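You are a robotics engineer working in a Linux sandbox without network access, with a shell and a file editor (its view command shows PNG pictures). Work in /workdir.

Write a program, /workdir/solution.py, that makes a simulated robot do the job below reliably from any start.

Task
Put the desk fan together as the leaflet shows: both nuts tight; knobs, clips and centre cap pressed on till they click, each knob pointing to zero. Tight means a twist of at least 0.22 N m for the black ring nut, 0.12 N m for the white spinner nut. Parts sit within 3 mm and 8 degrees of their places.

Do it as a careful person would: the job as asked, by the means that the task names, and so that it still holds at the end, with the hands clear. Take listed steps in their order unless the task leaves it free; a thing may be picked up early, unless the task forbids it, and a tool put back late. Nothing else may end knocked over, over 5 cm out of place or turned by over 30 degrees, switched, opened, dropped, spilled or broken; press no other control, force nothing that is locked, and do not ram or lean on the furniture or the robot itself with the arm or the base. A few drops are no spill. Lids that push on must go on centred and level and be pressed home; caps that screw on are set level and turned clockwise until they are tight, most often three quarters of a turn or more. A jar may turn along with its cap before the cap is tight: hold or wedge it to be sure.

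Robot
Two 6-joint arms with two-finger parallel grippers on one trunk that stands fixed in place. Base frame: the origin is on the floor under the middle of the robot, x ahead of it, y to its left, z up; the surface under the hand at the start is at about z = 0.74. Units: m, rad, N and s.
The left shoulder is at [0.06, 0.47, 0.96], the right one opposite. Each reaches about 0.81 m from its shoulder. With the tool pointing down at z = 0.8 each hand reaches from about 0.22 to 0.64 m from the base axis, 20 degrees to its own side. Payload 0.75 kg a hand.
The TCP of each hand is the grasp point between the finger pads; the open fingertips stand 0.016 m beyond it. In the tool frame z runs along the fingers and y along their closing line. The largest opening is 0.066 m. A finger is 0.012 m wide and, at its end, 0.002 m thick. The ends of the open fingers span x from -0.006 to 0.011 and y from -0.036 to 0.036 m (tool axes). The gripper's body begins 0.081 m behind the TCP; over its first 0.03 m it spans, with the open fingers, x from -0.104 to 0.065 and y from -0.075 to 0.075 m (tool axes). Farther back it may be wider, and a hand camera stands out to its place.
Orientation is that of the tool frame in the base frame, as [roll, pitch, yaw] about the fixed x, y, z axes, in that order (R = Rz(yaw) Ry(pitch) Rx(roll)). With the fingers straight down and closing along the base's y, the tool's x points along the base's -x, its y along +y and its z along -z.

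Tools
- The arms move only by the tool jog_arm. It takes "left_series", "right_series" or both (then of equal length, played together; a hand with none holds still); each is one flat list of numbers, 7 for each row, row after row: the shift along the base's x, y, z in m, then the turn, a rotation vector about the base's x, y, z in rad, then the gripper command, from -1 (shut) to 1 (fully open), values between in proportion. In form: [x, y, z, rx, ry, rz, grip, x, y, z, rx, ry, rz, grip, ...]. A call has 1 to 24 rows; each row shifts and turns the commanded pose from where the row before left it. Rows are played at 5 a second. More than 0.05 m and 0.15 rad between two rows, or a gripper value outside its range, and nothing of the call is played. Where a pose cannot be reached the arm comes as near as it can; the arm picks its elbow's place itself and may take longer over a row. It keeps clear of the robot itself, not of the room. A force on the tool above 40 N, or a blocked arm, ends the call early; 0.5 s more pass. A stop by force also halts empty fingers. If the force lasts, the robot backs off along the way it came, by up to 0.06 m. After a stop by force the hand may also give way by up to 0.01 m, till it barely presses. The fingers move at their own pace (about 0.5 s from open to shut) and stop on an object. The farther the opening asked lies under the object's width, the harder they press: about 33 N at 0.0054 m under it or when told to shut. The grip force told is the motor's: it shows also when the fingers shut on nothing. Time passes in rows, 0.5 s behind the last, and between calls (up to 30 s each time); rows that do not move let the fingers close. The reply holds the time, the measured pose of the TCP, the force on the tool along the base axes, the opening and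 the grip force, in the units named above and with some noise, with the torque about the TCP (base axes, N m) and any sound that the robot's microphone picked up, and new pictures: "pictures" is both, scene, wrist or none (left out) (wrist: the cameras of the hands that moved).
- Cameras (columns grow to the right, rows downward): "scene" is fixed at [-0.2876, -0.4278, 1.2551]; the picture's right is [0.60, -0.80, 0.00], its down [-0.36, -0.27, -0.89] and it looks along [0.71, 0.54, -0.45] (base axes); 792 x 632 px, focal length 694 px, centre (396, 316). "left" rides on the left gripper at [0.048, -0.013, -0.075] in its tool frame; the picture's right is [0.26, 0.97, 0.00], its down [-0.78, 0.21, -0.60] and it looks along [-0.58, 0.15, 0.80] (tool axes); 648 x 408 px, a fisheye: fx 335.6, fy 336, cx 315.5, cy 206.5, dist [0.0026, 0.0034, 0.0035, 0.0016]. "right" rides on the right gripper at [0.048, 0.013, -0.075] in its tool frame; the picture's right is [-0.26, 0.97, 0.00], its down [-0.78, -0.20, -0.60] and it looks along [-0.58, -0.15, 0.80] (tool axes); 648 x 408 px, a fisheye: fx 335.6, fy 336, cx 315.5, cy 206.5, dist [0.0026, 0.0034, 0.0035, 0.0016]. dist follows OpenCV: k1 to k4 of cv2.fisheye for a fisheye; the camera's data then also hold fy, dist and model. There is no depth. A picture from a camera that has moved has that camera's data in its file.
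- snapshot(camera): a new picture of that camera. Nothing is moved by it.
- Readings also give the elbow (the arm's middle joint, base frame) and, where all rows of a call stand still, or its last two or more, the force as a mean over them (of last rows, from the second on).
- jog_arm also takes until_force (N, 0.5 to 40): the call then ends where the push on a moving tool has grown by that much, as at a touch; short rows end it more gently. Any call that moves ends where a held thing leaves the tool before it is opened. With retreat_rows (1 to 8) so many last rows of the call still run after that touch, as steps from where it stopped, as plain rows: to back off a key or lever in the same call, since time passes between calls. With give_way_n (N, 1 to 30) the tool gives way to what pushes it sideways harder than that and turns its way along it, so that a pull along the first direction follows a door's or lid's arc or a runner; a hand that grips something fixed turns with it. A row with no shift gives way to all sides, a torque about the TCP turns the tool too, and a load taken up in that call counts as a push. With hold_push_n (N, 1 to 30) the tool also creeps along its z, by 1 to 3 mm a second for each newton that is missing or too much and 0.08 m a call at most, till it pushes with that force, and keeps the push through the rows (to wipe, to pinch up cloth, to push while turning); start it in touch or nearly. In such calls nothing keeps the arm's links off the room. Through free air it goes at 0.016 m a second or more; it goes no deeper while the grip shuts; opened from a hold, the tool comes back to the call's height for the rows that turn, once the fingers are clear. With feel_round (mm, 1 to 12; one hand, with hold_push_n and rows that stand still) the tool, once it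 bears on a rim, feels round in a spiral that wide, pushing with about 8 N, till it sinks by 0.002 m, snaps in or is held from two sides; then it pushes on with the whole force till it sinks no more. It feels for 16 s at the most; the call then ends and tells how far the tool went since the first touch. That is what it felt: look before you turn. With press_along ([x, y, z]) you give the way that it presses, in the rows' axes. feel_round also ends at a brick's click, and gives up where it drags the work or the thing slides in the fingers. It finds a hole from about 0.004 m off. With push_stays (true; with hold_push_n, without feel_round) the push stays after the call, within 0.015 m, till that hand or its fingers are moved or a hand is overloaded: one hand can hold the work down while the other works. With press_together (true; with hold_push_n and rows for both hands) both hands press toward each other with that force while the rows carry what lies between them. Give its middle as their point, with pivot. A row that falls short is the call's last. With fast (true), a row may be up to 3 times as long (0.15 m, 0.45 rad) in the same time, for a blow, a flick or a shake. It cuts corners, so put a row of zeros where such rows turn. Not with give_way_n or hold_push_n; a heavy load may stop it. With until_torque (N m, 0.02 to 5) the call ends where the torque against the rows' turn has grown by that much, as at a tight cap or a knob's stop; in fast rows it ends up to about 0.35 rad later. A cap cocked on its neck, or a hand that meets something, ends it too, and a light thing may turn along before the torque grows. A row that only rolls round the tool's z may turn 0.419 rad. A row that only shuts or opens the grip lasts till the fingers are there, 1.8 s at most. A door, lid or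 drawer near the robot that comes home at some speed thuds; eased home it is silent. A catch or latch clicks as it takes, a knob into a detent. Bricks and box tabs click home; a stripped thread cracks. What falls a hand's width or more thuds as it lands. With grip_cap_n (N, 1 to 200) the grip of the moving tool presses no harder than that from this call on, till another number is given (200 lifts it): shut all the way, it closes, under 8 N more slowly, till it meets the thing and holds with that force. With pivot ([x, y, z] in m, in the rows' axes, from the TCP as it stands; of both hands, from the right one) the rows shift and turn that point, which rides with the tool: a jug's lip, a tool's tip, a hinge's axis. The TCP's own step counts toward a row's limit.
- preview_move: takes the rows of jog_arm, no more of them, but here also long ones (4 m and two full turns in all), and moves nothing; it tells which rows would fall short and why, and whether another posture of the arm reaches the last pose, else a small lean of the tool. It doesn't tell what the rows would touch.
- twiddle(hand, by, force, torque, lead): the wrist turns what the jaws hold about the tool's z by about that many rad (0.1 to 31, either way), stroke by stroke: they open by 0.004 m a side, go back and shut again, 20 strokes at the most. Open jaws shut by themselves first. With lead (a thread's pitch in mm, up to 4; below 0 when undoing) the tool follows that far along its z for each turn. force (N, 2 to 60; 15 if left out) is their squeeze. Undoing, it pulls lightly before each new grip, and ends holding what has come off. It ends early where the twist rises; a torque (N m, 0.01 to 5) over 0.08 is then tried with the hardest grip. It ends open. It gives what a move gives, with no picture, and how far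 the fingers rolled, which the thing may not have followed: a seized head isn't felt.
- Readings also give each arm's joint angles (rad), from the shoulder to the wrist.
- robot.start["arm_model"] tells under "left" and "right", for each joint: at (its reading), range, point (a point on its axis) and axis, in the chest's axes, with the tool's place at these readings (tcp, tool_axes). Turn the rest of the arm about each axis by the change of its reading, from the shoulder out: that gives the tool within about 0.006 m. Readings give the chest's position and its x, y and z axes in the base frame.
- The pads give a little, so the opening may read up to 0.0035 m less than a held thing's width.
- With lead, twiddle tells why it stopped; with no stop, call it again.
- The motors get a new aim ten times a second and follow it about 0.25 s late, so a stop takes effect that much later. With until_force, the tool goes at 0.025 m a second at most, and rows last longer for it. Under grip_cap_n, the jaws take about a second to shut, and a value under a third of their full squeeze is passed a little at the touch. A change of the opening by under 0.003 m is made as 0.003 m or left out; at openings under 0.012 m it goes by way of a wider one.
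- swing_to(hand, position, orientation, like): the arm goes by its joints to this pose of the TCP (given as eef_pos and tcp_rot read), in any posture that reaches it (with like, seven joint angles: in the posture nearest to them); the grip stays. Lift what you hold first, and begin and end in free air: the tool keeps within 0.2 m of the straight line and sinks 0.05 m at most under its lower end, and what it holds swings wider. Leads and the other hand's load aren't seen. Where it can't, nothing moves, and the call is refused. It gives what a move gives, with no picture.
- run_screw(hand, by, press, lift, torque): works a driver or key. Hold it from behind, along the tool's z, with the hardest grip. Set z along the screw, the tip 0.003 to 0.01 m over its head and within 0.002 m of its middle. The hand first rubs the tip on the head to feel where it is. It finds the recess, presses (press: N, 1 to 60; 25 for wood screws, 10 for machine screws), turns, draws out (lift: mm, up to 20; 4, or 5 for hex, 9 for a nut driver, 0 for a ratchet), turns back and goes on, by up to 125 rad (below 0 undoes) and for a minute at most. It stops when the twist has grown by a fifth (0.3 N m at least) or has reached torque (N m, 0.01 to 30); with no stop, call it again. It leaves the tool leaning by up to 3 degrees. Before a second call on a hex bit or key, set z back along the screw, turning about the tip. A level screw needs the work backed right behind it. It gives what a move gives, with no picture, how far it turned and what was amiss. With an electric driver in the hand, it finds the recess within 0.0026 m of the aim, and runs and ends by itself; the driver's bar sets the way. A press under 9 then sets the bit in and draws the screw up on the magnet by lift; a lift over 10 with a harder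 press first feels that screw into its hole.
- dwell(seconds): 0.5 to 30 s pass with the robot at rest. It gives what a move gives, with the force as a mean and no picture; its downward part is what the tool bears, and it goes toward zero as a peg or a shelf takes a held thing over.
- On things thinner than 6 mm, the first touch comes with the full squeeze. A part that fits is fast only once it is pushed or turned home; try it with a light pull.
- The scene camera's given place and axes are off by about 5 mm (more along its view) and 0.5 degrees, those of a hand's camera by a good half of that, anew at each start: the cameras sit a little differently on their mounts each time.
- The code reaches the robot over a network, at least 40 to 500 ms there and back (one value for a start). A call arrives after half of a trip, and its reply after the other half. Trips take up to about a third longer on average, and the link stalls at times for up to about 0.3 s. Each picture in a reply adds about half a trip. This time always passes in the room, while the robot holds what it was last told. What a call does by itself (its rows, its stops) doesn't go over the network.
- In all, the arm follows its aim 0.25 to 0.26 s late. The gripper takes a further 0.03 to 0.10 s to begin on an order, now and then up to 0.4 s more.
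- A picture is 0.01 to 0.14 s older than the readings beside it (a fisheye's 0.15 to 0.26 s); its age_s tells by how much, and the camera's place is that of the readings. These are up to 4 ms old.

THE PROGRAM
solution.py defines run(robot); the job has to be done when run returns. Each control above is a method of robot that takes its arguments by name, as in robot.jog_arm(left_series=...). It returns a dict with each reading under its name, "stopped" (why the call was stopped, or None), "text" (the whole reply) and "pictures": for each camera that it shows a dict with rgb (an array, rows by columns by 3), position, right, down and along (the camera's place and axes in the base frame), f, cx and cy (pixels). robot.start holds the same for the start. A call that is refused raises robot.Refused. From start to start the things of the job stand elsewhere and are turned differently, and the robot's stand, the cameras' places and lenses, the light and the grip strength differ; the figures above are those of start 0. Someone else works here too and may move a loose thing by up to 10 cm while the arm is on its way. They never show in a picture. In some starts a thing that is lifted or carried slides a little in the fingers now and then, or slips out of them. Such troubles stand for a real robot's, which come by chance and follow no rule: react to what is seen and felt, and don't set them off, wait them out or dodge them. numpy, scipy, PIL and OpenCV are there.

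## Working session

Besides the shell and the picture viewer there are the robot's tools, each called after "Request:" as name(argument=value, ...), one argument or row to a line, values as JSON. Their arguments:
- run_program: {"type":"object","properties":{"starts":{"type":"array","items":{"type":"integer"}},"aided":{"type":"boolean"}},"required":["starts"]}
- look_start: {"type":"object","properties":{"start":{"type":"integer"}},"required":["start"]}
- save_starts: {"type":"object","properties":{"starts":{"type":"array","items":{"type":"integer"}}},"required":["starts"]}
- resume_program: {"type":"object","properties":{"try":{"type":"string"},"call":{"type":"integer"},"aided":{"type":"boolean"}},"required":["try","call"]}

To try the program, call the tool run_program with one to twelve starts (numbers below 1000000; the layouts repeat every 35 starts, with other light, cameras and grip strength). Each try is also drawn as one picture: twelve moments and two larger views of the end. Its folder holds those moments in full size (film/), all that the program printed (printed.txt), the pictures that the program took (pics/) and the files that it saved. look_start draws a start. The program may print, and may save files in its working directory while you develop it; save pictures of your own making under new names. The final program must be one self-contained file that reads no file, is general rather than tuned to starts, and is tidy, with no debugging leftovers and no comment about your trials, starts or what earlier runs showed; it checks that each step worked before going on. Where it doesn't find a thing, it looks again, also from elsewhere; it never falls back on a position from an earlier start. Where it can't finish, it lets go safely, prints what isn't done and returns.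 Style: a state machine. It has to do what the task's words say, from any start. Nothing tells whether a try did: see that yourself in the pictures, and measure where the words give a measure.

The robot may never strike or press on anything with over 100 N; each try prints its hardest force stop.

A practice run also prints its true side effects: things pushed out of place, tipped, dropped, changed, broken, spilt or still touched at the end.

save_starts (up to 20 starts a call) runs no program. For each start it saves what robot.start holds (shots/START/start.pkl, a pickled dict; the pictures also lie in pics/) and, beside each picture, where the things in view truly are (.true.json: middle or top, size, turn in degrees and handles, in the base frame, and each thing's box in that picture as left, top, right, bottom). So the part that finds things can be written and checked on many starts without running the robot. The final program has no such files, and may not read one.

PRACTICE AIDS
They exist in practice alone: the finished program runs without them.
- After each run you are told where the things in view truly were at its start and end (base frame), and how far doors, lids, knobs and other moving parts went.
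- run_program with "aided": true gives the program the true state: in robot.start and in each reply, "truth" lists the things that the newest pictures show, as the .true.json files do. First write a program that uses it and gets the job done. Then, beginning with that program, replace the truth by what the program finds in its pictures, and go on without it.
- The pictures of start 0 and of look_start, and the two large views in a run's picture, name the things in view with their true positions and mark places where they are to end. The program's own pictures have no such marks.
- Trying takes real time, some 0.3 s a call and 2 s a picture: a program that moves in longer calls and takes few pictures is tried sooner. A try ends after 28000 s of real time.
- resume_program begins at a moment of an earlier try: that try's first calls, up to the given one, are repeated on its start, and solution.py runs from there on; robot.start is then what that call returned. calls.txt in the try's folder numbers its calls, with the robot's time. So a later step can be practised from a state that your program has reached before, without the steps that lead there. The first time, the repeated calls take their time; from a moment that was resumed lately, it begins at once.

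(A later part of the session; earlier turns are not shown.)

```bash
cd /workdir; cat src/h_room.py
```

```text
from g_finding import *  # BUILD-DROP

# ----------------------------------------------------------------------------------------------
# The fan as it grows, and the choice of grasps and ways that keep clear of everything.
# ----------------------------------------------------------------------------------------------

ORDER = (SPEED_KNOB, TIMER_KNOB, WHITE_GUARD, RING_NUT, SPACER, PROPELLER, SPINNER_NUT, TEAL_GUARD,
         CLIP, CLIP, CLIP, CLIP, CAP)


class Seat:
    """Where a part goes.  Heights of its underside above the stand's, in millimetres: at the top of
    what it must pass, at the mouth of its fit, where it rests unforced, and where it ends."""

    def __init__(self, top, mouth, rest, end, places=((0, 0),)):
        self.top, self.mouth, self.rest, self.end = np.array([top, mouth, rest, end]) * MM
        self.places = [placed(x, y, end) for x, y in places]


SEATS = {
    SPEED_KNOB: Seat(30.5, 30.5, 22.5, 21.5, [(-KNOB_X, KNOB_Y)]),
    TIMER_KNOB: Seat(30.5, 30.5, 22.5, 21.5, [(KNOB_X, KNOB_Y)]),
    WHITE_GUARD: Seat(144, 93.1, 87.8, 87.8),
    RING_NUT: Seat(144, 106.4, 98.7, 93.5),
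    SPACER: Seat(144, 144, 105.5, 105.5),
    PROPELLER: Seat(144, 144, 114, 114),
    SPINNER_NUT: Seat(144, 144, 141.5, 134.5),
    TEAL_GUARD: Seat(149, 136.8, 124.3, 124.3),
    CLIP: Seat(136.8, 136.8, 130.5, 129, [TAB_RADIUS * along(angle * DEG)[:2] for angle in TAB_ANGLES]),
    CAP: Seat(167.8, 167.8, 159.5, 157.5),
}
BLADE_DISC = Solid(62, (4, 16), shows="")
PINS = Body(WHITE_GUARD.body.solids[3::2])
NECK_AND_SHAFT = Body(STAND.body.solids[4:6])


class Fan:
    """The stand and the parts on it, whose poses are given in the stand's frame."""

    def __init__(self, where, parts=()):
        self.pose, self.parts = where, list(parts)

    @property
    def due(self):
        return ORDER[len(self.parts)]

    def has(self, kind):
        return any(part.kind is kind for part in self.parts)

    def free_seats(self, kind):
        return [seat for seat in SEATS[kind].places
                if all(norm(seat[:3, 3] - part.pose[:3, 3]) > 3 * MM for part in self.parts if part.kind is kind)]

    def at_turn_of(self, kind):
        """The fan as it will be when this kind of part is put on."""
        fan = Fan(self.pose, self.parts)
        for earlier in ORDER[len(self.parts):ORDER.index(kind)]:
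            fan.parts.append(Thing(earlier, fan.free_seats(earlier)[0]))
        return fan

    @property
    def body(self):
        """What shows of it from above."""
        shown = {part.kind: part.kind.body for part in self.parts}
        shown[PROPELLER] = Body([PROPELLER.body.solids[0], BLADE_DISC])
        body, hidden = STAND.body, ()
        if self.has(WHITE_GUARD):
            body, hidden = NECK_AND_SHAFT, KNOBS
        if self.has(TEAL_GUARD):
            body, hidden, shown[WHITE_GUARD] = Body([]), (*KNOBS, *NUTS, SPACER, PROPELLER), PINS
        return sum((shown[part.kind].moved(part.pose) for part in self.parts if part.kind not in hidden), body)

    @property
    def pieces(self):
        """The stand and the large parts on it, in the base frame."""
        return [Thing(STAND, self.pose)] + [Thing(part.kind, self.pose @ part.pose) for part in self.parts if not part.kind.small]

    @property
    def skin(self):
        skins = [apply(part.pose, BLADE_DISC.skin(8 * MM)) if part.kind is PROPELLER else part.skin for part in self.parts]
        return apply(self.pose, np.concatenate([STAND.skin, *skins]))

    def goals(self, kind):
        """The poses in which the part may be put on."""
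        step = kind.period if kind in KNOBS + GUARDS else 10
        return np.array([self.pose @ seat @ round_about(yaw) for seat in self.free_seats(kind) for yaw in range(0, 360, step)])


def corners(*spans):
    return np.stack(np.meshgrid(*spans), -1).reshape(-1, 3) * MM


FINGERS = [Hull(finger_points(hull, 1, 0) * MM) for hull in FINGER_HULLS]
HAND_CORNERS = corners((-104, 65), (-75, 75), (-81, -135))
HAND_EDGES = np.r_[corners((-104, 65), (-75, 75), (-81, -111)), corners((-6, 11), (-8, 8), TIP_Z)]
TIP_SIDES = np.sign(HAND_EDGES) * (HAND_EDGES[:, 2:] > 0) * [0, 1, 0]
HAND_POINTS = np.r_[corners(np.linspace(-104, 65, 9), np.linspace(-75, 75, 7), (-81, -108, -135)),
                    corners((-25, 0, 25), np.linspace(-45, 45, 5), (0, -30, -55))]
HAND = [Hull(HAND_CORNERS), Hull(corners((-50, 50), (-50, 50), (-135, -250)))]
TRUNK = np.array([0.195, 0.835])  # the x of its front and the z of its top
FIRST_TWIST, LAST_TWIST = -2.6, 2.5
LEANS = np.array([0, 10, 20, 30, 40, 48, -10, -20, -30]) * DEG
VANTAGES = ((0, -1.5, 0), (0, -0.9, 0.1), (0, -0.5, 0.45), (0, 0, 0.2), (0.06, 0, 0.55), (0, 0.5, 0.45), (0, 0.9, 0.1), (0, 1.5, 0))
FOOT = STAND.body.solids[0].skin(6 * MM)


def clearance(tool, gap, points):
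    """The room that the hand has among these points, over the board and before the robot's trunk,
    beyond what its big parts need."""
    local = apply(inverse(tool), points)
    beside = local.copy()
    beside[:, 1] = np.abs(local[:, 1]) - gap / 2
    edges = apply(tool, HAND_EDGES + TIP_SIDES * gap / 2)
    return min(FINGERS[0].distance(beside), FINGERS[1].distance(beside) - 2 * MM,
               *(hull.distance(local) - 5 * MM for hull in HAND), apply(tool, HAND_CORNERS)[:, 2].min() - BOARD_Z - 10 * MM,
               (edges[:, ::2] - TRUNK).max(1).min())


def crowding(room, least):
    """The cost of having so little room."""
    return math.inf if room < least else max(0.0, 1 - (room - least) / (5 * MM)) ** 2


def strain(arm, tools):
    """The cost of the arm's postures for these poses of the tool."""
    joints = arm.joints_for(tools)
    slack = arm.slack(joints)
    cost = 2 * np.maximum(0.3 - slack, 0) + 0.1 * joints[..., 3] ** 2 + 0.01 * joints[..., 5] ** 2
    return np.where(slack > 0.02, cost, np.inf)


def as_held(kind, held):
    """A part's pose in the tool's frame once the pads have centred it and set it square."""
    if kind is WHITE_GUARD:
        return held
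    axis = held[:3, 2]
    rotation = turn_between(axis, unit(axis * [1, 0, 1])) @ held[:3, :3]
    return pose(apply(held, UP * kind.hold_z) * [1, 0, 1] - rotation[:, 2] * kind.hold_z, rotation)


def tip_heights(tools, gaps, board):
    """How high the lowest corner of the fingertips stands over the ground at these openings."""
    tips = corners((TIP_X - 4.8, TIP_X + 4.8), np.outer([-1, 1], gaps).ravel() / 2 / MM, TIP_Z)
    ends = tips @ np.swapaxes(tools[..., :3, :3], -1, -2) + tools[..., None, :3, 3]
    return (ends[..., 2] - board.ground(ends)).min(-1), ends[..., 2].min(-1)


def grasps(thing, board, leans):
    """Poses of the tool that pinch the part with the closing line level, and their costs."""
    kind, axis, tipped = thing.kind, thing.pose[:3, 2], tilt_of(thing.pose) > 50 * DEG
    if kind is WHITE_GUARD:
        rims = [thing.pose @ round_about(side + aside) for side in range(0, 360, 90) for aside in (-15, 0, 15)]
        spots = [(apply(rim, (74.2 * MM, 0, kind.hold_z)), heading(rim[:3, 1] * sense), 0.4 * (number % 3 != 1))
                 for number, rim in enumerate(rims) for sense in (1, -1)]
    else:
        centre = thing.middle if tipped else apply(thing.pose, UP * kind.hold_z)
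        spots = [(centre, (0 if thing.upright else heading(axis)) + yaw * DEG, 0.0) for yaw in range(0, 360, 10)]
    pad = pose((0 if kind in NUTS else -TIP_X * MM, 0, kind.hold_z - kind.tips_z - TIP_Z * MM))
    centres, yaws, costs = (np.repeat(column, len(leans), 0) for column in zip(*spots))
    leans = np.tile(leans, len(spots))
    tools = np.tile(np.eye(4), (len(leans), 1, 1))
    tools[:, :3, :3], tools[:, :3, 3] = hand_turn(yaws, leans), centres
    tools = tools @ pad
    heights, lowest = tip_heights(tools, [kind.width, kind.opening + 4 * MM], board)
    lifts = np.maximum(1.5 * MM - heights, 0)
    tools[:, 2, 3] += lifts
    skews = np.abs(tools[:, :3, 1] @ axis)
    usable = (skews < (0.1 if tipped else 0.35)) & (lowest + lifts < thing.skin[:, 2].max() - 2.5 * MM)
    return tools[usable], (costs + np.maximum(0.8 * leans, -1.3 * leans) + 2 * skews + lifts / (8 * MM))[usable]


def looking_at(arm, point, distance, yaw, lean):
    """The pose of the tool at which the hand's camera has the point in clear view."""
    rotation = hand_turn(yaw, lean)
    return pose(point - rotation @ (unit((-0.35, 0.14 * arm.side, 0.92)) * distance + arm.mount[:3, 3]), rotation)


class Plan:
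    """Which arm takes a part with which pose of the tool, and where part and tool end: down on the
    board, or on the fan.  In that case the seat is the goal in the stand's frame."""

    def __init__(self, thing, arm, grasp, goal, end, cost):
        self.thing, self.arm, self.grasp, self.goal, self.end = thing, arm, grasp, goal, end
        self.cost, self.onward, self.seat = cost, math.inf, None

    @property
    def mounts(self):
        return self.seat is not None


def trouble(things):
    """The cost of moving these parts aside."""
    return sum(1 if thing.kind.small else 4 for thing in things)


def cheapest(plans):
    return min(filter(None, plans), key=lambda plan: plan.cost, default=None)


class Room:
    """What is known of the table: the board, the fan and the loose parts."""

    def __init__(self, arms, board, fan, things):
        self.arms, self.board, self.fan, self.things = arms, board, fan, things
        self.near, self.shunned = None, []
        front = max([BOARD_HALF[0] + 0.035] + [board.local(thing.middle)[0] + 0.03 for thing in things])
        across, up = np.meshgrid(np.arange(-0.36, 0.37, 0.012), np.arange(0.0, 0.27, 0.012))
        self.leaflet = apply(board.pose, np.stack([front + 0.5 * up, across, up + TABLE_Z - BOARD_Z], -1).reshape(-1, 3))

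    def obstacles(self, without=None, near=None):
        skins = [thing.skin for thing in self.things if thing is not without]
        if without is None or without.kind is not STAND:
            skins.append(self.fan.skin)
        points = np.concatenate([self.leaflet, *skins])
        return points if near is None else points[norm(points[:, :2] - near[:2], axis=1) < 0.28]

    def blockers(self, thing):
        """The large things that may hide some of this one."""
        return [(other.kind.cover, other.pose) for other in self.things + self.fan.pieces
                if not other.kind.small and other.kind is not thing.kind and norm(other.middle - thing.middle) < 0.2]

    def without(self, *things):
        room = copy.copy(self)
        room.things = [thing for thing in self.things if thing not in things]
        return room

    def at_turn_of(self, kind, stand):
        """The room as it will be when such a part is put on, with the stand at that pose."""
        room = self.without(*(thing for thing in self.things if ORDER.index(thing.kind) < ORDER.index(kind)))
        room.fan, room.near = self.fan.at_turn_of(kind), None
        room.fan.pose = stand
        return room

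    def pick_cost(self, thing, tool, around):
        kind, own = thing.kind, thing.skin
        cost = crowding(min(clearance(raised(tool, h), kind.opening, around) for h in (0, kind.hover)), 2.5 * MM)
        if kind is PROPELLER:
            blades = own[norm(kind.skin[:, :2], axis=1) > 16 * MM]
            return cost + 0.5 * crowding(min(clearance(tool, gap, blades) for gap in (kind.width, kind.opening)), 0.5 * MM)
        return cost + (math.inf if clearance(tool, kind.opening, own) < 0.5 * MM else 0)

    def reach_costs(self, arm, thing, tools):
        """The costs of the arm's postures at these grasps, of departing from the plan in hand, and of
        doing again what has gone wrong."""
        def like(plan, within):
            return (arm is plan.arm) & (norm(tools - plan.grasp, axis=(1, 2)) < within)

        costs = strain(arm, tools) + strain(arm, raised(tools, thing.kind.hover))
        costs += sum(0.5 * like(plan, 0.5) for plan in self.shunned if plan.thing.kind is thing.kind)
        return costs + 0.4 * ~like(self.near, 0.15) if self.near else costs

    def picks(self, thing):
        """The poses of the tool with which an arm could take the part."""
        tools, around = grasps(thing, self.board, LEANS)[0], self.obstacles(thing, thing.middle)
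        reached = np.min([self.reach_costs(arm, thing, tools) for arm in self.arms], 0) < math.inf
        return (tool for tool in tools[reached] if self.pick_cost(thing, tool, around) < math.inf)

    def can_pick(self, thing):
        return next(self.picks(thing), None) is not None

    def goal_costs(self, arm, kind, ends, goals, mounts):
        """The costs of these poses of the tool at the goals, as far as posture and sight go."""
        seat = SEATS[kind]
        rise = seat.top - seat.end + 12 * MM if mounts else 30 * MM
        costs = strain(arm, ends) + strain(arm, raised(ends, rise))
        if not mounts:
            sunk = np.maximum(-tip_heights(ends, [kind.release], self.board)[0], 0)
            return costs + np.where(sunk < 3 * MM, sunk / (3 * MM), np.inf), rise
        joints = arm.joints_for(ends)
        costs += np.where(joints[..., 2] > 0.6, 6 * np.maximum(0.9 - joints[..., 2], 0), np.inf)
        if kind in NUTS:
            costs += np.abs(joints[..., 5] - FIRST_TWIST)
        elif kind in (*KNOBS, CLIP):
            inward = self.fan.pose[:2, 3] - goals[:, :2, 3]
            facing = -(ends[..., :2, 0] * inward).sum(-1) / norm(inward, axis=-1) / norm(ends[..., :2, 0], axis=-1)
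            costs += 0.3 * (1 - facing) + np.where(facing > -0.3, 0, 0.8 if kind is CLIP else np.inf)
        return costs, rise

    def best_plan(self, thing, goals, mounts, holder=None, places=None):
        """The cheapest way to take the part to one of the goals.  The holder is an arm that has it already.
        `places` keeps the costs of crowding at the goals for further searches in the same room."""
        kind, best = thing.kind, None
        around, there = self.obstacles(thing, thing.middle), self.obstacles(thing, goals[0, :3, 3])
        leans = LEANS[:1] if mounts and kind in NUTS else LEANS
        tools, own_costs = (holder.tool[None], np.zeros(1)) if holder else grasps(thing, self.board, leans)
        if not len(tools):
            return None
        helds = [inverse(tool) @ thing.pose for tool in tools]
        ends = goals[None] @ np.array([inverse(held if holder else as_held(kind, held)) for held in helds])[:, None]
        picks, places = {}, {} if places is None else places
        for arm in [holder] if holder else self.arms:
            at_goals, rise = self.goal_costs(arm, kind, ends, goals, mounts)
            costs = (own_costs + (0 if holder else self.reach_costs(arm, thing, tools)))[:, None] + at_goals
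            for i, j in zip(*np.unravel_index(np.argsort(costs, axis=None), costs.shape)):
                if costs[i, j] >= (best.cost if best else math.inf):
                    break
                key = np.round(ends[i, j] * 1000).astype(int).tobytes()
                if key not in places and picks.get(i, 0) < math.inf:
                    room = min(clearance(raised(ends[i, j], h), kind.release, there) for h in (0, rise / 2, rise))
                    places[key] = crowding(room, (-1 if holder else 1) * MM if mounts else 4 * MM)
                if i not in picks and places[key] < math.inf:
                    picks[i] = 0 if holder else self.pick_cost(thing, tools[i], around)
                cost = costs[i, j] + picks.get(i, 0) + places.get(key, 0)
                if cost < (best.cost if best else math.inf):
                    best = Plan(thing, arm, tools[i], goals[j], ends[i, j], cost)
        return best

    def mounting(self, thing, holder=None, seat=None, places=None):
        """A plan that takes the part straight onto the fan, to this seat or to any that is free.
        A nut has to sit on the wrist's axis."""
        if holder and thing.kind in NUTS:
            held = inverse(holder.tool) @ thing.pose
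            fit = norm(held[:2, 3]) < 3 * MM and angle_between(held[:3, 2], -UP) < 7 * DEG
        else:
            fit = holder or tilt_of(thing.pose) < (5 if thing.kind in NUTS else 15) * DEG
        goals = self.fan.goals(thing.kind) if seat is None else (self.fan.pose @ seat)[None]
        plan = self.best_plan(thing, goals, True, holder, places) if fit else None
        if plan:
            plan.seat = inverse(self.fan.pose) @ plan.goal
        return plan

    def free_spots(self, thing, way, spare):
        """Places on or just before the board with room for the part and the hand, the handiest first.
        They lie off the stand's way and the spare points."""
        radius = thing.kind.radius
        spots = MAP[::12, ::12].reshape(-1, 2)
        steady = thing.kind.small and tilt_of(thing.pose) < 50 * DEG
        before = steady & (np.abs(self.board.local(spots)[:, 0] + BOARD_HALF[0] + radius + 24 * MM) < 12 * MM)
        spots = spots[before | (self.board.inset(spots) > min(radius, 30 * MM) + 18 * MM)]
        spots = spots[norm(spots - way[-1][:2, 3], axis=1) > 0.125 + radius]
        taken = np.concatenate([self.obstacles(thing)[::3], *(apply(where, FOOT[::3]) for where in way), *spare])[:, :2]
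        room = np.array([norm(taken - spot, axis=1).min() for spot in spots]) - radius
        reach = np.min([norm(spots - arm.shoulder[:2], axis=1) for arm in self.arms], 0)
        costs = norm(spots - thing.middle[:2], axis=1) + np.abs(reach - 0.45) + 5 * np.maximum(0.07 - room, 0)
        return [spots[k] for k in np.argsort(costs + (self.board.inset(spots) < 0)) if room[k] > 20 * MM]

    def ferrying(self, thing, spare=(), holder=None):
        """A plan that sets the part down where it can be taken onto the fan, or else between the arms.
        One that is tipped is turned as far toward upright as the wrist allows, and topples the rest."""
        if not holder and not self.can_pick(thing):
            return None
        kind, tilt = thing.kind, tilt_of(thing.pose)
        way = [self.fan.pose] + [where for leg in self.stand_legs() for where in leg]
        later = self.at_turn_of(kind, way[-1]).without(thing)
        nearest = min((arm.shoulder - thing.middle for arm in self.arms), key=norm)
        aligned = rot_z(-heading(thing.pose[:3, 2] if tilt < 150 * DEG else nearest)) @ thing.pose[:3, :3]
        spots, yaws, places = self.free_spots(thing, way, spare), range(0, 360, 30), {}
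        if not spots and not kind.small and not holder:
            return self.making_room(thing, way, spare)

        def plan_to(spot, rotation, yaws):
            goals = np.array([lying(kind, spot, rot_z(yaw * DEG) @ rotation, self.board.ground(spot)) for yaw in yaws])
            return self.best_plan(thing, goals, False, holder)

        for swing in dict.fromkeys(np.clip((tilt, tilt - 25 * DEG, 0), 0, 65 * DEG)):
            rotation, plans = rot_y(-swing) @ aligned, []
            upright = yaw_of(rotation) if kind.period else 0.0
            for spot in spots[:120:3] + spots[120::2]:
                plan = plan_to(spot, rotation, yaws)
                if plan is None:
                    continue
                costs = {yaw: then.cost for yaw in (yaws if kind in KNOBS else [0])
                         if (then := later.mounting(Thing(kind, level_at(*spot, yaw * DEG + upright)), places=places))}
                handy = [yaw for yaw in costs if costs[yaw] < min(costs.values()) + 0.4]
                if handy and (onward := plan_to(spot, rotation, handy) if kind in KNOBS else plan):
                    plan, onward.onward = onward, min(costs.values())
                if plan.onward < 2.2:
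                    return plan
                plans.append(plan)
                if kind in KNOBS and len(plans) > 8:
                    break
            plans = [plan for plan in plans if holder or not thing.upright or norm(plan.goal[:2, 3] - thing.middle[:2]) > 30 * MM]
            if plans:
                return min(plans, key=lambda plan: plan.cost + min(2 * plan.onward, 20)
                           + 10 * max(norm(plan.goal[:3, 3] - arm.shoulder) for arm in self.arms))
        return None

    def making_room(self, thing, way, spare):
        """A plan that takes a small part off a place where this large one could then lie."""
        small = [other for other in self.things if other.kind.small]
        options = [(spot, [other for other in small if norm(other.skin[:, :2] - spot, axis=1).min() < thing.kind.radius + 22 * MM])
                   for spot in self.without(*small).free_spots(thing, way, spare)]
        spot, crowd = min(options, key=lambda option: len(option[1]), default=(None, []))
        return next(filter(None, (self.ferrying(other, (*spare, thing.kind.skin + [*spot, 0])) for other in crowd)), None)

    def freeing(self, thing):
        """A plan that takes away a neighbour which keeps the hand from this part."""
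        if self.can_pick(thing):
            return None
        others = [other for other in self.things if other is not thing and norm(other.middle - thing.middle) < 0.3]
        options = [(tool, [other for other in others if self.pick_cost(thing, tool, other.skin) == math.inf])
                   for tool in self.without(*others).picks(thing)]
        options.sort(key=lambda option: trouble(option[1]))
        for tool, hindering in options[:6]:
            hand = apply(tool, HAND_POINTS)
            spare = hand[hand[:, 2] < BOARD_Z + 55 * MM], thing.skin
            if plan := next(filter(None, (self.ferrying(other, spare) for other in hindering)), None):
                return plan
        return None

    def stand_legs(self):
        """How the stand is slid and then turned to where both arms can work on it, with its knobs
        toward the robot: for each leg, the poses along it."""
        def reach(spot):
            return min(norm(spot - arm.shoulder[:2]) for arm in self.arms)

        def facing(spot):
            def farthest_clip(turned):
                return max(reach(apply(level_at(*spot, turned), seat[:3, 3])[:2]) for seat in SEATS[CLIP].places)

            best = min(np.arange(-110, -69, 5) * DEG, key=farthest_clip)
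            good = abs(wrap(yaw + 90 * DEG)) < 30 * DEG and farthest_clip(yaw) < max(farthest_clip(best) + 9 * MM, 0.555)
            return yaw if good else best

        if self.fan.has(WHITE_GUARD):
            return []
        here, yaw = self.fan.pose[:2, 3], yaw_of(self.fan.pose)
        x = 0.355 + np.clip(0.07 - self.board.inset((0.355, 0)), 0, 0.055)
        if -0.022 < here[0] - x < 0.012 and abs(here[1]) < 0.045 and reach(here) < 0.572:
            routes = [[here]]
        else:
            spots = sorted(((x, y) for y in (0, -0.015, 0.015, -0.035, 0.035)), key=lambda spot: reach(spot) > 0.562)[:3]
            routes = [[*corner, spot] for spot in spots if reach(spot) < 0.568
                      for corner in ([], [(spot[0], here[1])], [(here[0], spot[1])])]
        ways = []
        for route in routes:
            stops = [level_at(*spot, yaw) for spot in (here, *route)] + [level_at(*route[-1], facing(route[-1]))]
            steps = [norm(difference(b, a) / [1, 1, 1, 10, 10, 10]) for a, b in zip(stops, stops[1:])]
            ways.append([straight(a, b, math.ceil(step / 0.022)) for a, b, step in zip(stops, stops[1:], steps) if step > 8 * MM])
        return min(ways, key=lambda legs: trouble(self.in_the_way(legs)) + 0.8 * len(legs))

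    def in_the_way(self, legs):
        """The parts that the stand's foot would meet along these legs."""
        def meets(thing, where):
            return (np.abs(apply(inverse(where), thing.skin)[:, :2] / MM - (0, -22)) < (72, 82)).all(1).any()

        return [thing for thing in self.things if any(meets(thing, where) for leg in legs for where in leg)]

    def shoving(self, leg):
        """A plan that moves the stand along the leg, held by its motor."""
        stand, plans = Thing(STAND, level_at(*self.fan.pose[:2, 3], yaw_of(self.fan.pose))), []
        around = self.obstacles(stand)
        tools, own_costs = grasps(stand, self.board, LEANS[:6])
        paths = np.array([stand.pose, *leg])[None] @ inverse(stand.pose) @ tools[:, None]
        for arm in self.arms:
            jumps = np.abs(np.diff(arm.joints_for(paths), axis=1)).max((1, 2))
            costs = (own_costs + self.reach_costs(arm, stand, tools) + strain(arm, paths).max(1)
                     + strain(arm, raised(paths[:, -1], STAND.hover)) + np.where(jumps < 0.8, 0, np.inf))
            for i in np.argsort(costs)[:min(40, np.isfinite(costs).sum())]:
                cost = costs[i] + self.pick_cost(stand, tools[i], around)
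                plans.append(Plan(stand, arm, tools[i], leg, paths[i, -1], cost))
        return cheapest(plan for plan in plans if plan.cost < math.inf)

    def next_plan(self):
        """What to move next: the stand to its place, a part out of the way, or the next part onto the fan."""
        legs = self.stand_legs()
        for thing in self.in_the_way(legs):
            if plan := self.ferrying(thing) or self.freeing(thing):
                return plan
        if legs:
            return self.shoving(legs[0])
        kind = self.fan.due
        for thing in self.things if kind is WHITE_GUARD else ():
            overhung = thing.kind.small and norm(thing.middle[:2] - self.fan.pose[:2, 3]) < 0.112 + thing.kind.radius
            if (overhung or not self.at_turn_of(thing.kind, self.fan.pose).can_pick(thing)) and (plan := self.ferrying(thing)):
                return plan
        things = [thing for thing in self.things if thing.kind is kind]
        direct = cheapest(map(self.mounting, things))
        if direct and direct.cost < 2.5:
            return direct
        ferry = cheapest(map(self.ferrying, [direct.thing] if direct else things))
        if direct:
            return ferry if ferry and ferry.onward < direct.cost - 1 else direct
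        return ferry or next(filter(None, map(self.freeing, things)), None)

    def vantages(self, arm, point, distance):
        """Poses of the tool in free air from which the arm sees the point."""
        points, ahead = self.obstacles(), heading(point - arm.shoulder)
        tools = [looking_at(arm, point, distance + farther, ahead + aside, lean) for farther, aside, lean in VANTAGES]
        return [tool for tool in tools if arm.slack(arm.joints_for(tool)) > 0 and clearance(tool, FULL_GAP, points) > 14 * MM]

    def route(self, arm, target, load, held, wary):
        """Joint angles that take the tool to the target at the lowest height that is clear, or warily high."""
        def aloft(tool, height):
            tool = raised(tool, max(0.0, height - tool[2, 3]))
            for _ in range(60):
                if arm.joints_for(tool)[2] > JOINT_RANGE[0, 2]:
                    break
                tool = pose(3 * MM * unit((arm.shoulder - tool[:3, 3]) * [1, 1, 0])) @ tool
            return tool

        def clear(tool):
            carried = load and (load.kind.hull.distance(apply(inverse(tool @ held), points)) < 15 * MM
                                or apply(tool @ held, load.kind.skin)[:, 2].min() < BOARD_Z + 15 * MM)
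            return not carried and tool[2, 3] > BOARD_Z + 35 * MM and clearance(tool, max(arm.opening, arm.gap), points) > 12 * MM

        here, points = arm.tool, self.obstacles(load)
        for height in (1.0,) if wary else (0.0, 0.83, 0.87, 0.91, 0.95, 0.98, 1.01):
            first, last = aloft(here, height), aloft(target, height)
            start, end = arm.joints_for(first), arm.joints_for(last)
            count = 2 + int(norm(first[:3, 3] - last[:3, 3]) / 0.015 + np.abs(end - start).max() / 0.15)
            if all(map(clear, arm.tool_at(np.linspace(start, end, count)))):
                break
        return arm.line(here, first) + [start, end, end] + arm.line(last, target)
```

```bash
cd /workdir; cat src/c_view.py src/e_parts.py
```

```text
from b_shapes import *  # BUILD-DROP

# ----------------------------------------------------------------------------------------------
# Pictures, and the fitting of bodies to their edges.
# ----------------------------------------------------------------------------------------------


class View:
    """One picture with its lens.  Points are given in the camera's frame (right, down, along)."""

    def __init__(self, picture):
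        self.smooth = cv2.GaussianBlur(np.asarray(picture["rgb"], np.uint16) * 256, (0, 0), 0.7)
        self.height, self.width = self.smooth.shape[:2]
        axes = np.c_[picture["right"], picture["down"], picture["along"]]
        self.pose = pose(picture["position"], Rotation.from_matrix(axes).as_matrix())
        self.fisheye = picture.get("model") == "fisheye"
        self.focal = np.array([picture["f"], picture.get("fy", picture["f"])], float)
        self.centre = np.array([picture["cx"], picture["cy"]], float) - (0 if self.fisheye else 0.5)
        self.bend = np.r_[np.asarray(picture.get("dist", np.zeros(4)), float)[3::-1], 1]
        self.free = np.ones((self.height, self.width), bool)

    def project(self, points):
        points = np.asarray(points, float)
        if not self.fisheye:
            return points[..., :2] / np.maximum(points[..., 2:], 1e-6) * self.focal + self.centre
        aside = np.hypot(points[..., :1], points[..., 1:2]) + 1e-12
        angle = np.arctan2(aside, points[..., 2:])
        return points[..., :2] * (angle * np.polyval(self.bend, angle ** 2) / aside) * self.focal + self.centre

    def rays(self, pixels):
        flat = (np.asarray(pixels, float) - self.centre) / self.focal
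        bent = np.hypot(flat[..., :1], flat[..., 1:]) + 1e-12
        angle = bent if self.fisheye else np.arctan(bent)
        for _ in range(5 if self.fisheye else 0):
            angle = bent / np.polyval(self.bend, angle ** 2)
        return np.concatenate([flat / bent * np.sin(angle), np.cos(angle)], axis=-1)

    def sees(self, pixels, border=3):
        """Which pixels lie in the picture and are not covered by the hand."""
        column, row = np.round(np.nan_to_num(pixels)).astype(int).T
        inside = (column >= border) & (column < self.width - border) & (row >= border) & (row < self.height - border)
        return inside & self.free[np.clip(row, 0, self.height - 1), np.clip(column, 0, self.width - 1)]

    def colours(self, pixels):
        pixels = np.asarray(pixels, np.float32)
        grid = pixels.reshape(-1, 1, 2) if pixels.ndim < 3 else pixels.reshape(len(pixels), -1, 2)
        found = cv2.remap(self.smooth, grid, None, cv2.INTER_LINEAR, borderMode=cv2.BORDER_REPLICATE)
        return found.reshape(pixels.shape[:-1] + (3,)) / np.float32(256)


# For each look, the mix of log colours that falls where an edge is crossed from the inside.
FALLING = np.array([[0, 0, 0], [0.2, 0.3, 0.5], [-0.4, -0.4, -0.2], [-1, 0.5, 0.5], [1, 0, -1]], np.float32)


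def edge_strength(inner, outer, looks):
    """How strongly the colours on the two sides speak of an edge with that look."""
    mean = (inner + outer).sum(-1) / 6
    strength = norm(inner - outer, axis=-1) / np.sqrt(mean + 12)
    fall = np.einsum("n...c,nc->n...", np.log((inner + 12) / (outer + 12)), FALLING[looks])
    plain = (looks == ANY).reshape((-1,) + (1,) * (fall.ndim - 1))
    return np.where(plain | (fall > 0), strength, 0)


class Outline:
    """The edges of a body as they should lie in a picture.  `blockers` are (body, pose) pairs."""

    def __init__(self, view, body, where, blockers=()):
        points, tangents, outward, looks = body.edges(inverse(where)[:3, 3])
        points = apply(where, points)
        seen = view.sees(view.project(points))
        for other, other_where in blockers:
            back = inverse(other_where)
            seen[seen] = ~other.hides(apply(back, points[seen]), back[:3, 3], 1.0 * MM)
        self.points, self.looks = points[seen], looks[seen]
        self.pixels = view.project(self.points)
        self.slopes = np.stack([view.project(self.points + 1e-5 * axis) - self.pixels for axis in np.eye(3)], 2) / 1e-5
        tangents, outward = (np.einsum("nij,nj->ni", self.slopes, v[seen] @ where[:3, :3].T) for v in (tangents, outward))
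        normals = tangents[:, ::-1] * [1, -1] / np.maximum(norm(tangents, axis=1), 1e-9)[:, None]
        self.normals = normals * np.where((normals * outward).sum(1) < 0, -1, 1)[:, None]

    def __len__(self):
        return len(self.points)

    def profiles(self, view, reach, step=0.5):
        """Offsets along the normals, in pixels, and the edge strength at each."""
        span = round(1 / step)
        offsets = np.arange(-round(reach / step) - span, round(reach / step) + span + 1) * step
        colours = view.colours(self.pixels[:, None] + offsets[:, None] * self.normals[:, None])
        return offsets[span:-span], edge_strength(colours[:, :-2 * span], colours[:, 2 * span:], self.looks)

    def match(self, view, spread):
        """For each point, how far off the likeliest edge lies along its normal, and how sure that is."""
        offsets, strength = self.profiles(view, 2.5 * spread + 1)
        before, middle, after = strength[:, :-2], strength[:, 1:-1], strength[:, 2:]
        sure = np.where((middle > before) & (middle >= after), middle ** 2 / (middle ** 2 + 1.5), 0)
        best = np.argmax(sure * np.exp(-0.5 * (offsets[1:-1] / (1.5 * spread)) ** 2), axis=1)
        pick = np.arange(len(self)), best
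        curve = np.minimum(before[pick] - 2 * middle[pick] + after[pick], -1e-6)
        shift = np.clip(0.5 * (before[pick] - after[pick]) / curve, -1, 1)
        return offsets[1:-1][best] + shift * (offsets[1] - offsets[0]), sure[pick]

    def jacobian(self, origin):
        """How the points move along their normals for a step of the body in the camera's frame."""
        by_shift = np.einsum("ni,nij->nj", self.normals, self.slopes)
        return np.c_[by_shift, np.cross(self.points - origin, by_shift)]


CHANCE = 0.3  # the support that an outline may get from edges which are not its own


class Fit:
    """A pose in the camera's frame, its covariance, and the share of the edges that bear it out."""

    def __init__(self, where, covariance=None, support=0.0, count=0):
        self.where, self.covariance, self.support, self.count = where, covariance, support, count
        self.merit = (support - CHANCE) * count


def spread_of(shift, twist, axes=None):
    """Covariance of a pose from standard deviations along the given axes."""
    frame = np.kron(np.eye(2), np.eye(3) if axes is None else axes)
    return frame @ np.diag(np.r_[np.resize(shift, 3), np.resize(twist, 3)] ** 2) @ frame.T


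def fit_edges(view, body, where, expected, covariance, blockers=(), spreads=(4, 3, 2, 1.5, 1, 0.8, 0.8)):
    """Draw the body's pose onto the picture's edges, held by what is expected of it."""
    prior = np.linalg.inv(covariance)
    fit = Fit(where, covariance)
    for spread in spreads:
        outline = Outline(view, body, where, blockers)
        if len(outline) < 8:
            return Fit(where, covariance)
        offsets, sure = outline.match(view, spread)
        jacobian = outline.jacobian(where[:3, 3])
        wanted = difference(expected, where)
        step = np.zeros(6)
        for _ in range(4):
            misses = offsets - jacobian @ step
            weights = sure / (1 + (misses / spread) ** 2) ** 2 / max(spread, 1.0) ** 2
            information = jacobian.T @ (jacobian * weights[:, None]) + prior
            step = np.linalg.solve(information, jacobian.T @ (weights * offsets) + prior @ wanted)
        where = nudged(where, step)
        support = float(np.mean(sure * np.exp(-0.5 * (offsets - jacobian @ step) ** 2)))
        fit = Fit(where, np.linalg.inv(information), support, len(outline))
    return fit


def slide(view, body, where, reach, blockers=()):
    """Search the picture round a pose for the best match of the body's outline, by turning the
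    camera.  Returns the score and the pose."""
    outline = Outline(view, body, where, blockers)
    if len(outline) < 8:
        return 0.0, where
    chosen = np.unique(np.linspace(0, len(outline) - 1, 160).astype(int))
    stride = max(1.5, reach / 12)
    line = np.arange(-math.ceil(reach / stride), math.ceil(reach / stride) + 1) * stride
    shifts = np.stack(np.meshgrid(line, line), -1).reshape(-1, 2)
    pixels = outline.pixels[chosen, None] + shifts
    across = outline.normals[chosen, None] * (0.6 + 0.6 * stride)
    strength = edge_strength(view.colours(pixels - across), view.colours(pixels + across), outline.looks[chosen])
    scores = (strength ** 2 / (strength ** 2 + 6)).mean(0)
    best = np.argmax(scores)
    middle = outline.pixels.mean(0)
    swing = turn_between(view.rays(middle), view.rays(middle + shifts[best]))
    return float(scores[best]), pose(rotation=swing) @ where


def sight(view, body, guesses, shift, twist, reach=0.0, blockers=(), tries=3):
    """The best fit near any of the guessed poses, all in the base frame.  Shift and twist say how
    far it may be from its guess, and the reach how far round each guess the picture is searched."""
    back = inverse(view.pose)
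    blockers = [(other, back @ where) for other, where in blockers]
    covariance = spread_of(shift, twist, back[:3, :3])
    starts = [(0.0, back @ guess, back @ guess) for guess in guesses]
    if reach:
        pixels = reach * view.focal[0] / norm(starts[0][1][:3, 3])
        starts = [(*slide(view, body, guess, pixels, blockers), guess) for _, _, guess in starts]
        starts = sorted(starts, key=lambda start: -start[0])[:tries]
    fits = [fit_edges(view, body, start, guess, covariance, blockers) for _, start, guess in starts]
    best = max(fits, key=lambda fit: fit.merit)
    best.pose = view.pose @ best.where
    return best
from d_fingers import *  # BUILD-DROP

# ----------------------------------------------------------------------------------------------
# The parts of the fan.  Each has its origin in the middle of its underside and z along its axis;
# the stand's origin is under the motor's axis, with the knobs toward -y.
# ----------------------------------------------------------------------------------------------

TAB_RADIUS = 84.3
TAB_ANGLES = (45, 135, 225, 315)
KNOB_X, KNOB_Y = 32.0, -66.0


def stand_body():
    solids = [Solid((62.1, 72.1, 22.5), (0, 20.8), shows="tc", at=placed(0, -22), pitch=4),
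              Solid((62, 72, 22.4), (1, 18), ANY, "b", placed(0, -22), pitch=8),
              Solid(26.9, (45.9, 87.8)),
              Solid((12.6, 12.6, 0.3), (87.8, 93.1), ANY, "tc"),
              Solid(9.9, (93.1, 106.4), ANY, "tc"),
              Solid(2.8, (106.4, 144), ANY, "ts")]
    for side in (-1, 1):
        solids += [Solid(2.85, (22, 30.5), ANY, "s", placed(side * KNOB_X, KNOB_Y), pitch=1.5),
                   Solid((3.2, 9.9, 0.5), (22, 71.3), ANY, "tcs", placed(side * 31.3, 0), pitch=4),
                   Solid(7.55, (34.6, 39.1), TEAL, "tbs", placed(0, 0, 62.5, rot_y(side * 90 * DEG)))]
        for vent in (rot_z(angle * DEG) for angle in range(0, 360, 20)):
            solids.append(Wire(vent @ (27, side * 1.2, 54), vent @ (27, side * 1.2, 72), vent @ (0, side, 0), DARK, 4))
    return Body(solids)


def white_guard_body():
    solids = [Solid(76.6, (26, 36.3), shows="tcbsh", hole=71.9, pitch=4),
              Solid(27.2, (0, 5.2), shows="tch", hole=(13.2, 13.2, 0.2))]
    for tab in map(round_about, TAB_ANGLES):
        solids += [Solid((9.4, 7, 2), (32, 36.5), shows="t", at=tab @ placed(82.3)),
                   Solid(2.4, (36.5, 48.9), ANY, "ts", tab @ placed(TAB_RADIUS))]
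    return Body(solids)


def teal_guard_body():
    solids = [Solid(76.5, (0, 6), TEAL, "bs", hole=72.5, pitch=4),
              Solid(21.7, (30, 33.2), TEAL, "t"),
              Solid(9.8, (33.2, 43.5), ANY, "tc")]
    for tab in map(round_about, TAB_ANGLES):
        solids += [Solid((9.4, 6.9, 2), (0, 4.7), TEAL, "tb", tab @ placed(82.3)),
                   Solid(3.8, (0, 4.7), ANY, "hc", tab @ placed(TAB_RADIUS), hole=2.8, solid=False)]
    return Body(solids)


def propeller_body():
    blade = np.array([(16.1, -13.6, 3.5), (25.9, -25.4, 2.8), (35.8, -33.4, 2.8), (44.2, -33.5, 3.8),
                      (52.9, -28.6, 5.2), (62.0, -11.5, 8.3), (62.8, 6.1, 10.9), (56.7, 22.2, 13.5),
                      (49.1, 30.4, 14.9), (41.0, 32.5, 16.0), (30.9, 28.3, 16.6), (17.2, 13.9, 15.8)])
    solids = [Solid(15.1, (0, 20), ANY, "tch", hole=3.0, pitch=1.5)]
    for angle in (0, 120, 240):
        corners = blade @ rot_z(angle * DEG).T
        solids += [Wire(a, b, np.cross(b - a, UP), WARM, 4) for a, b in zip(corners, corners[1:])]
    return Body(solids)


def knob_body(look):
    return Body([Solid(13.1, (0, 13.7), look, "tbs", pitch=1.5),
                 Solid((1.2, 5.1, 0.1), (15.9, 16), LIGHT, "t", placed(0, 5.9), pitch=0.8, solid=False)])


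def lid_body(radius, height, *marks):
    return Body([Solid(radius, (0, height), ANY, "t", pitch=1.5),
                 Solid(radius, (0, height - 1), ANY, "bs", pitch=1.5), *marks])


def blades():
    """Plates that stand in for the faces of the propeller's blades."""
    return [Solid((24, 34, 22), (-1, 1), shows="", at=round_about(angle) @ placed(39.5, 0, 9.7, turn_between(UP, unit((0, -0.19, 1)))))
            for angle in (0, 120, 240)]


def hoops(*rings):
    """Thin rings, as (radius, height) pairs, that stand in for a guard's wires."""
    return [Solid(radius, (z - 1, z), hole=radius - 1) for radius, z in rings]


class Kind:
    """A sort of part.  Sizes are given in millimetres.
    tint: the mixes of log colours in which it stands out from what lies round it
    period: the turn in degrees after which it looks the same, 0 if it is round
    hold: the width between the pads, the height of their middle, and of the fingertips
    bulk: solids that take up room and hide what is behind them, but whose edges are not looked for"""

    def __init__(self, name, body, radius, height, tint, hold, period=0, bulk=()):
        self.name, self.body, self.tint, self.period = name, body, np.atleast_2d(np.asarray(tint, np.float32)), period
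        self.radius, self.height = radius * MM, height * MM
        self.small = radius < 30
        self.width, self.hold_z, self.tips_z = np.array(hold) * MM
        solids = [solid for solid in body.solids if solid.solid] + list(bulk)
        self.skin = np.concatenate([solid.skin(5 * MM) for solid in solids]
                                   + [solid.rows[0] for solid in body.solids if isinstance(solid, Wire)])
        self.hull, self.cover = Hull(self.skin), Body(solids)
        self.opening = min(self.width + 14 * MM, FULL_GAP)
        self.release = min(self.width + 10 * MM, FULL_GAP)
        self.hover = max(35 * MM, self.height - self.tips_z + 15 * MM)


BLACK, WHITE, BRIGHT = (-0.4, -0.4, -0.4), (0, 0.6, 2.4), 3 * np.eye(3, dtype=np.float32)
STAND = Kind("stand", stand_body(), 104, 144, BRIGHT, (53.8, 82, 73), 360)
SPEED_KNOB = Kind("speed knob", knob_body(DARK), 13.1, 16, BLACK, (26.2, 10, 5), 360)
TIMER_KNOB = Kind("timer knob", knob_body(WARM), 13.1, 16, (1, -1, 0), (26.2, 10, 5), 360)
WHITE_GUARD = Kind("white guard", white_guard_body(), 92, 49, BRIGHT, (4.2, 33, 29.8), 90,
                   hoops((50, 5), (62, 10), (71, 20)))
RING_NUT = Kind("ring nut", Body([Solid(20.1, (0, 9.8), DARK, "tbsh", hole=11.1, pitch=1.5)]),
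                20.1, 10, BLACK, (39.5, 5.5, 2))
SPACER = Kind("spacer", Body([Solid(8.05, (0, 8.3), WARM, "tcbsh", hole=3.0, pitch=1)]),
              8.05, 8.3, (-0.3, 1.5, -1.2), (16.1, 5, 2.2))
PROPELLER = Kind("propeller", propeller_body(), 63, 20, [(1, -1, 0), (0.5, 0, -0.5)], (30.2, 17.5, 14.5), 120, blades())
SPINNER_NUT = Kind("spinner nut", lid_body(12.1, 13.5), 12.1, 14.5, WHITE, (24.2, 8, 4))
TEAL_GUARD = Kind("teal guard", teal_guard_body(), 92, 44, (-2, 1, 1), (19.6, 39, 35.3), 90,
                  hoops((76, 14), (70, 22), (60, 28), (45, 32), (33, 33)))
CLIP = Kind("clip", Body([Solid(6.35, (0, 11.4), DARK, "tbs", pitch=1)]), 6.35, 12.6, BLACK, (12.7, 8.5, 4.5))
CAP = Kind("centre cap", lid_body(19.1, 12.7, Solid(13.95, (13.9, 14), DARK, "t", pitch=2, solid=False),
                                  Solid(12.15, (13.9, 14), LIGHT, "t", pitch=2, solid=False)),
           19.1, 14, WHITE, (38.2, 8, 4))
# The log colours of the small parts against grey: lightness, redness and blueness.
COLOURS = {**dict.fromkeys((SPEED_KNOB, RING_NUT, CLIP), (-0.95, 0.06, -0.04)), **dict.fromkeys((SPINNER_NUT, CAP), (0.35, 0, -0.03)),
           TIMER_KNOB: (-0.65, 0.85, -0.13), SPACER: (0, 0.14, -0.75)}
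KNOBS, NUTS, GUARDS = (SPEED_KNOB, TIMER_KNOB), (RING_NUT, SPINNER_NUT), (WHITE_GUARD, TEAL_GUARD)


class Thing:
    """One part and where it lies."""

    def __init__(self, kind, where):
        self.kind, self.pose, self.views = kind, where, []

    @property
    def middle(self):
        return apply(self.pose, UP * self.kind.height / 2)

    @property
    def upright(self):
        return tilt_of(self.pose) < 7 * DEG

    @property
    def skin(self):
        return apply(self.pose, self.kind.skin)

    def covers(self, place):
        """Whether the place lies within its outline or right at it, seen from above."""
        if self.kind is STAND:
            return bool(np.all(np.abs(apply(inverse(self.pose), [*place[:2], 0])[:2] / MM - (0, -22)) < (62, 72)))
        radius = {PROPELLER: 20 * MM, WHITE_GUARD: 70 * MM, TEAL_GUARD: 76 * MM}.get(self.kind, self.kind.radius + 4 * MM)
        return norm(self.middle[:2] - place[:2]) < radius
```

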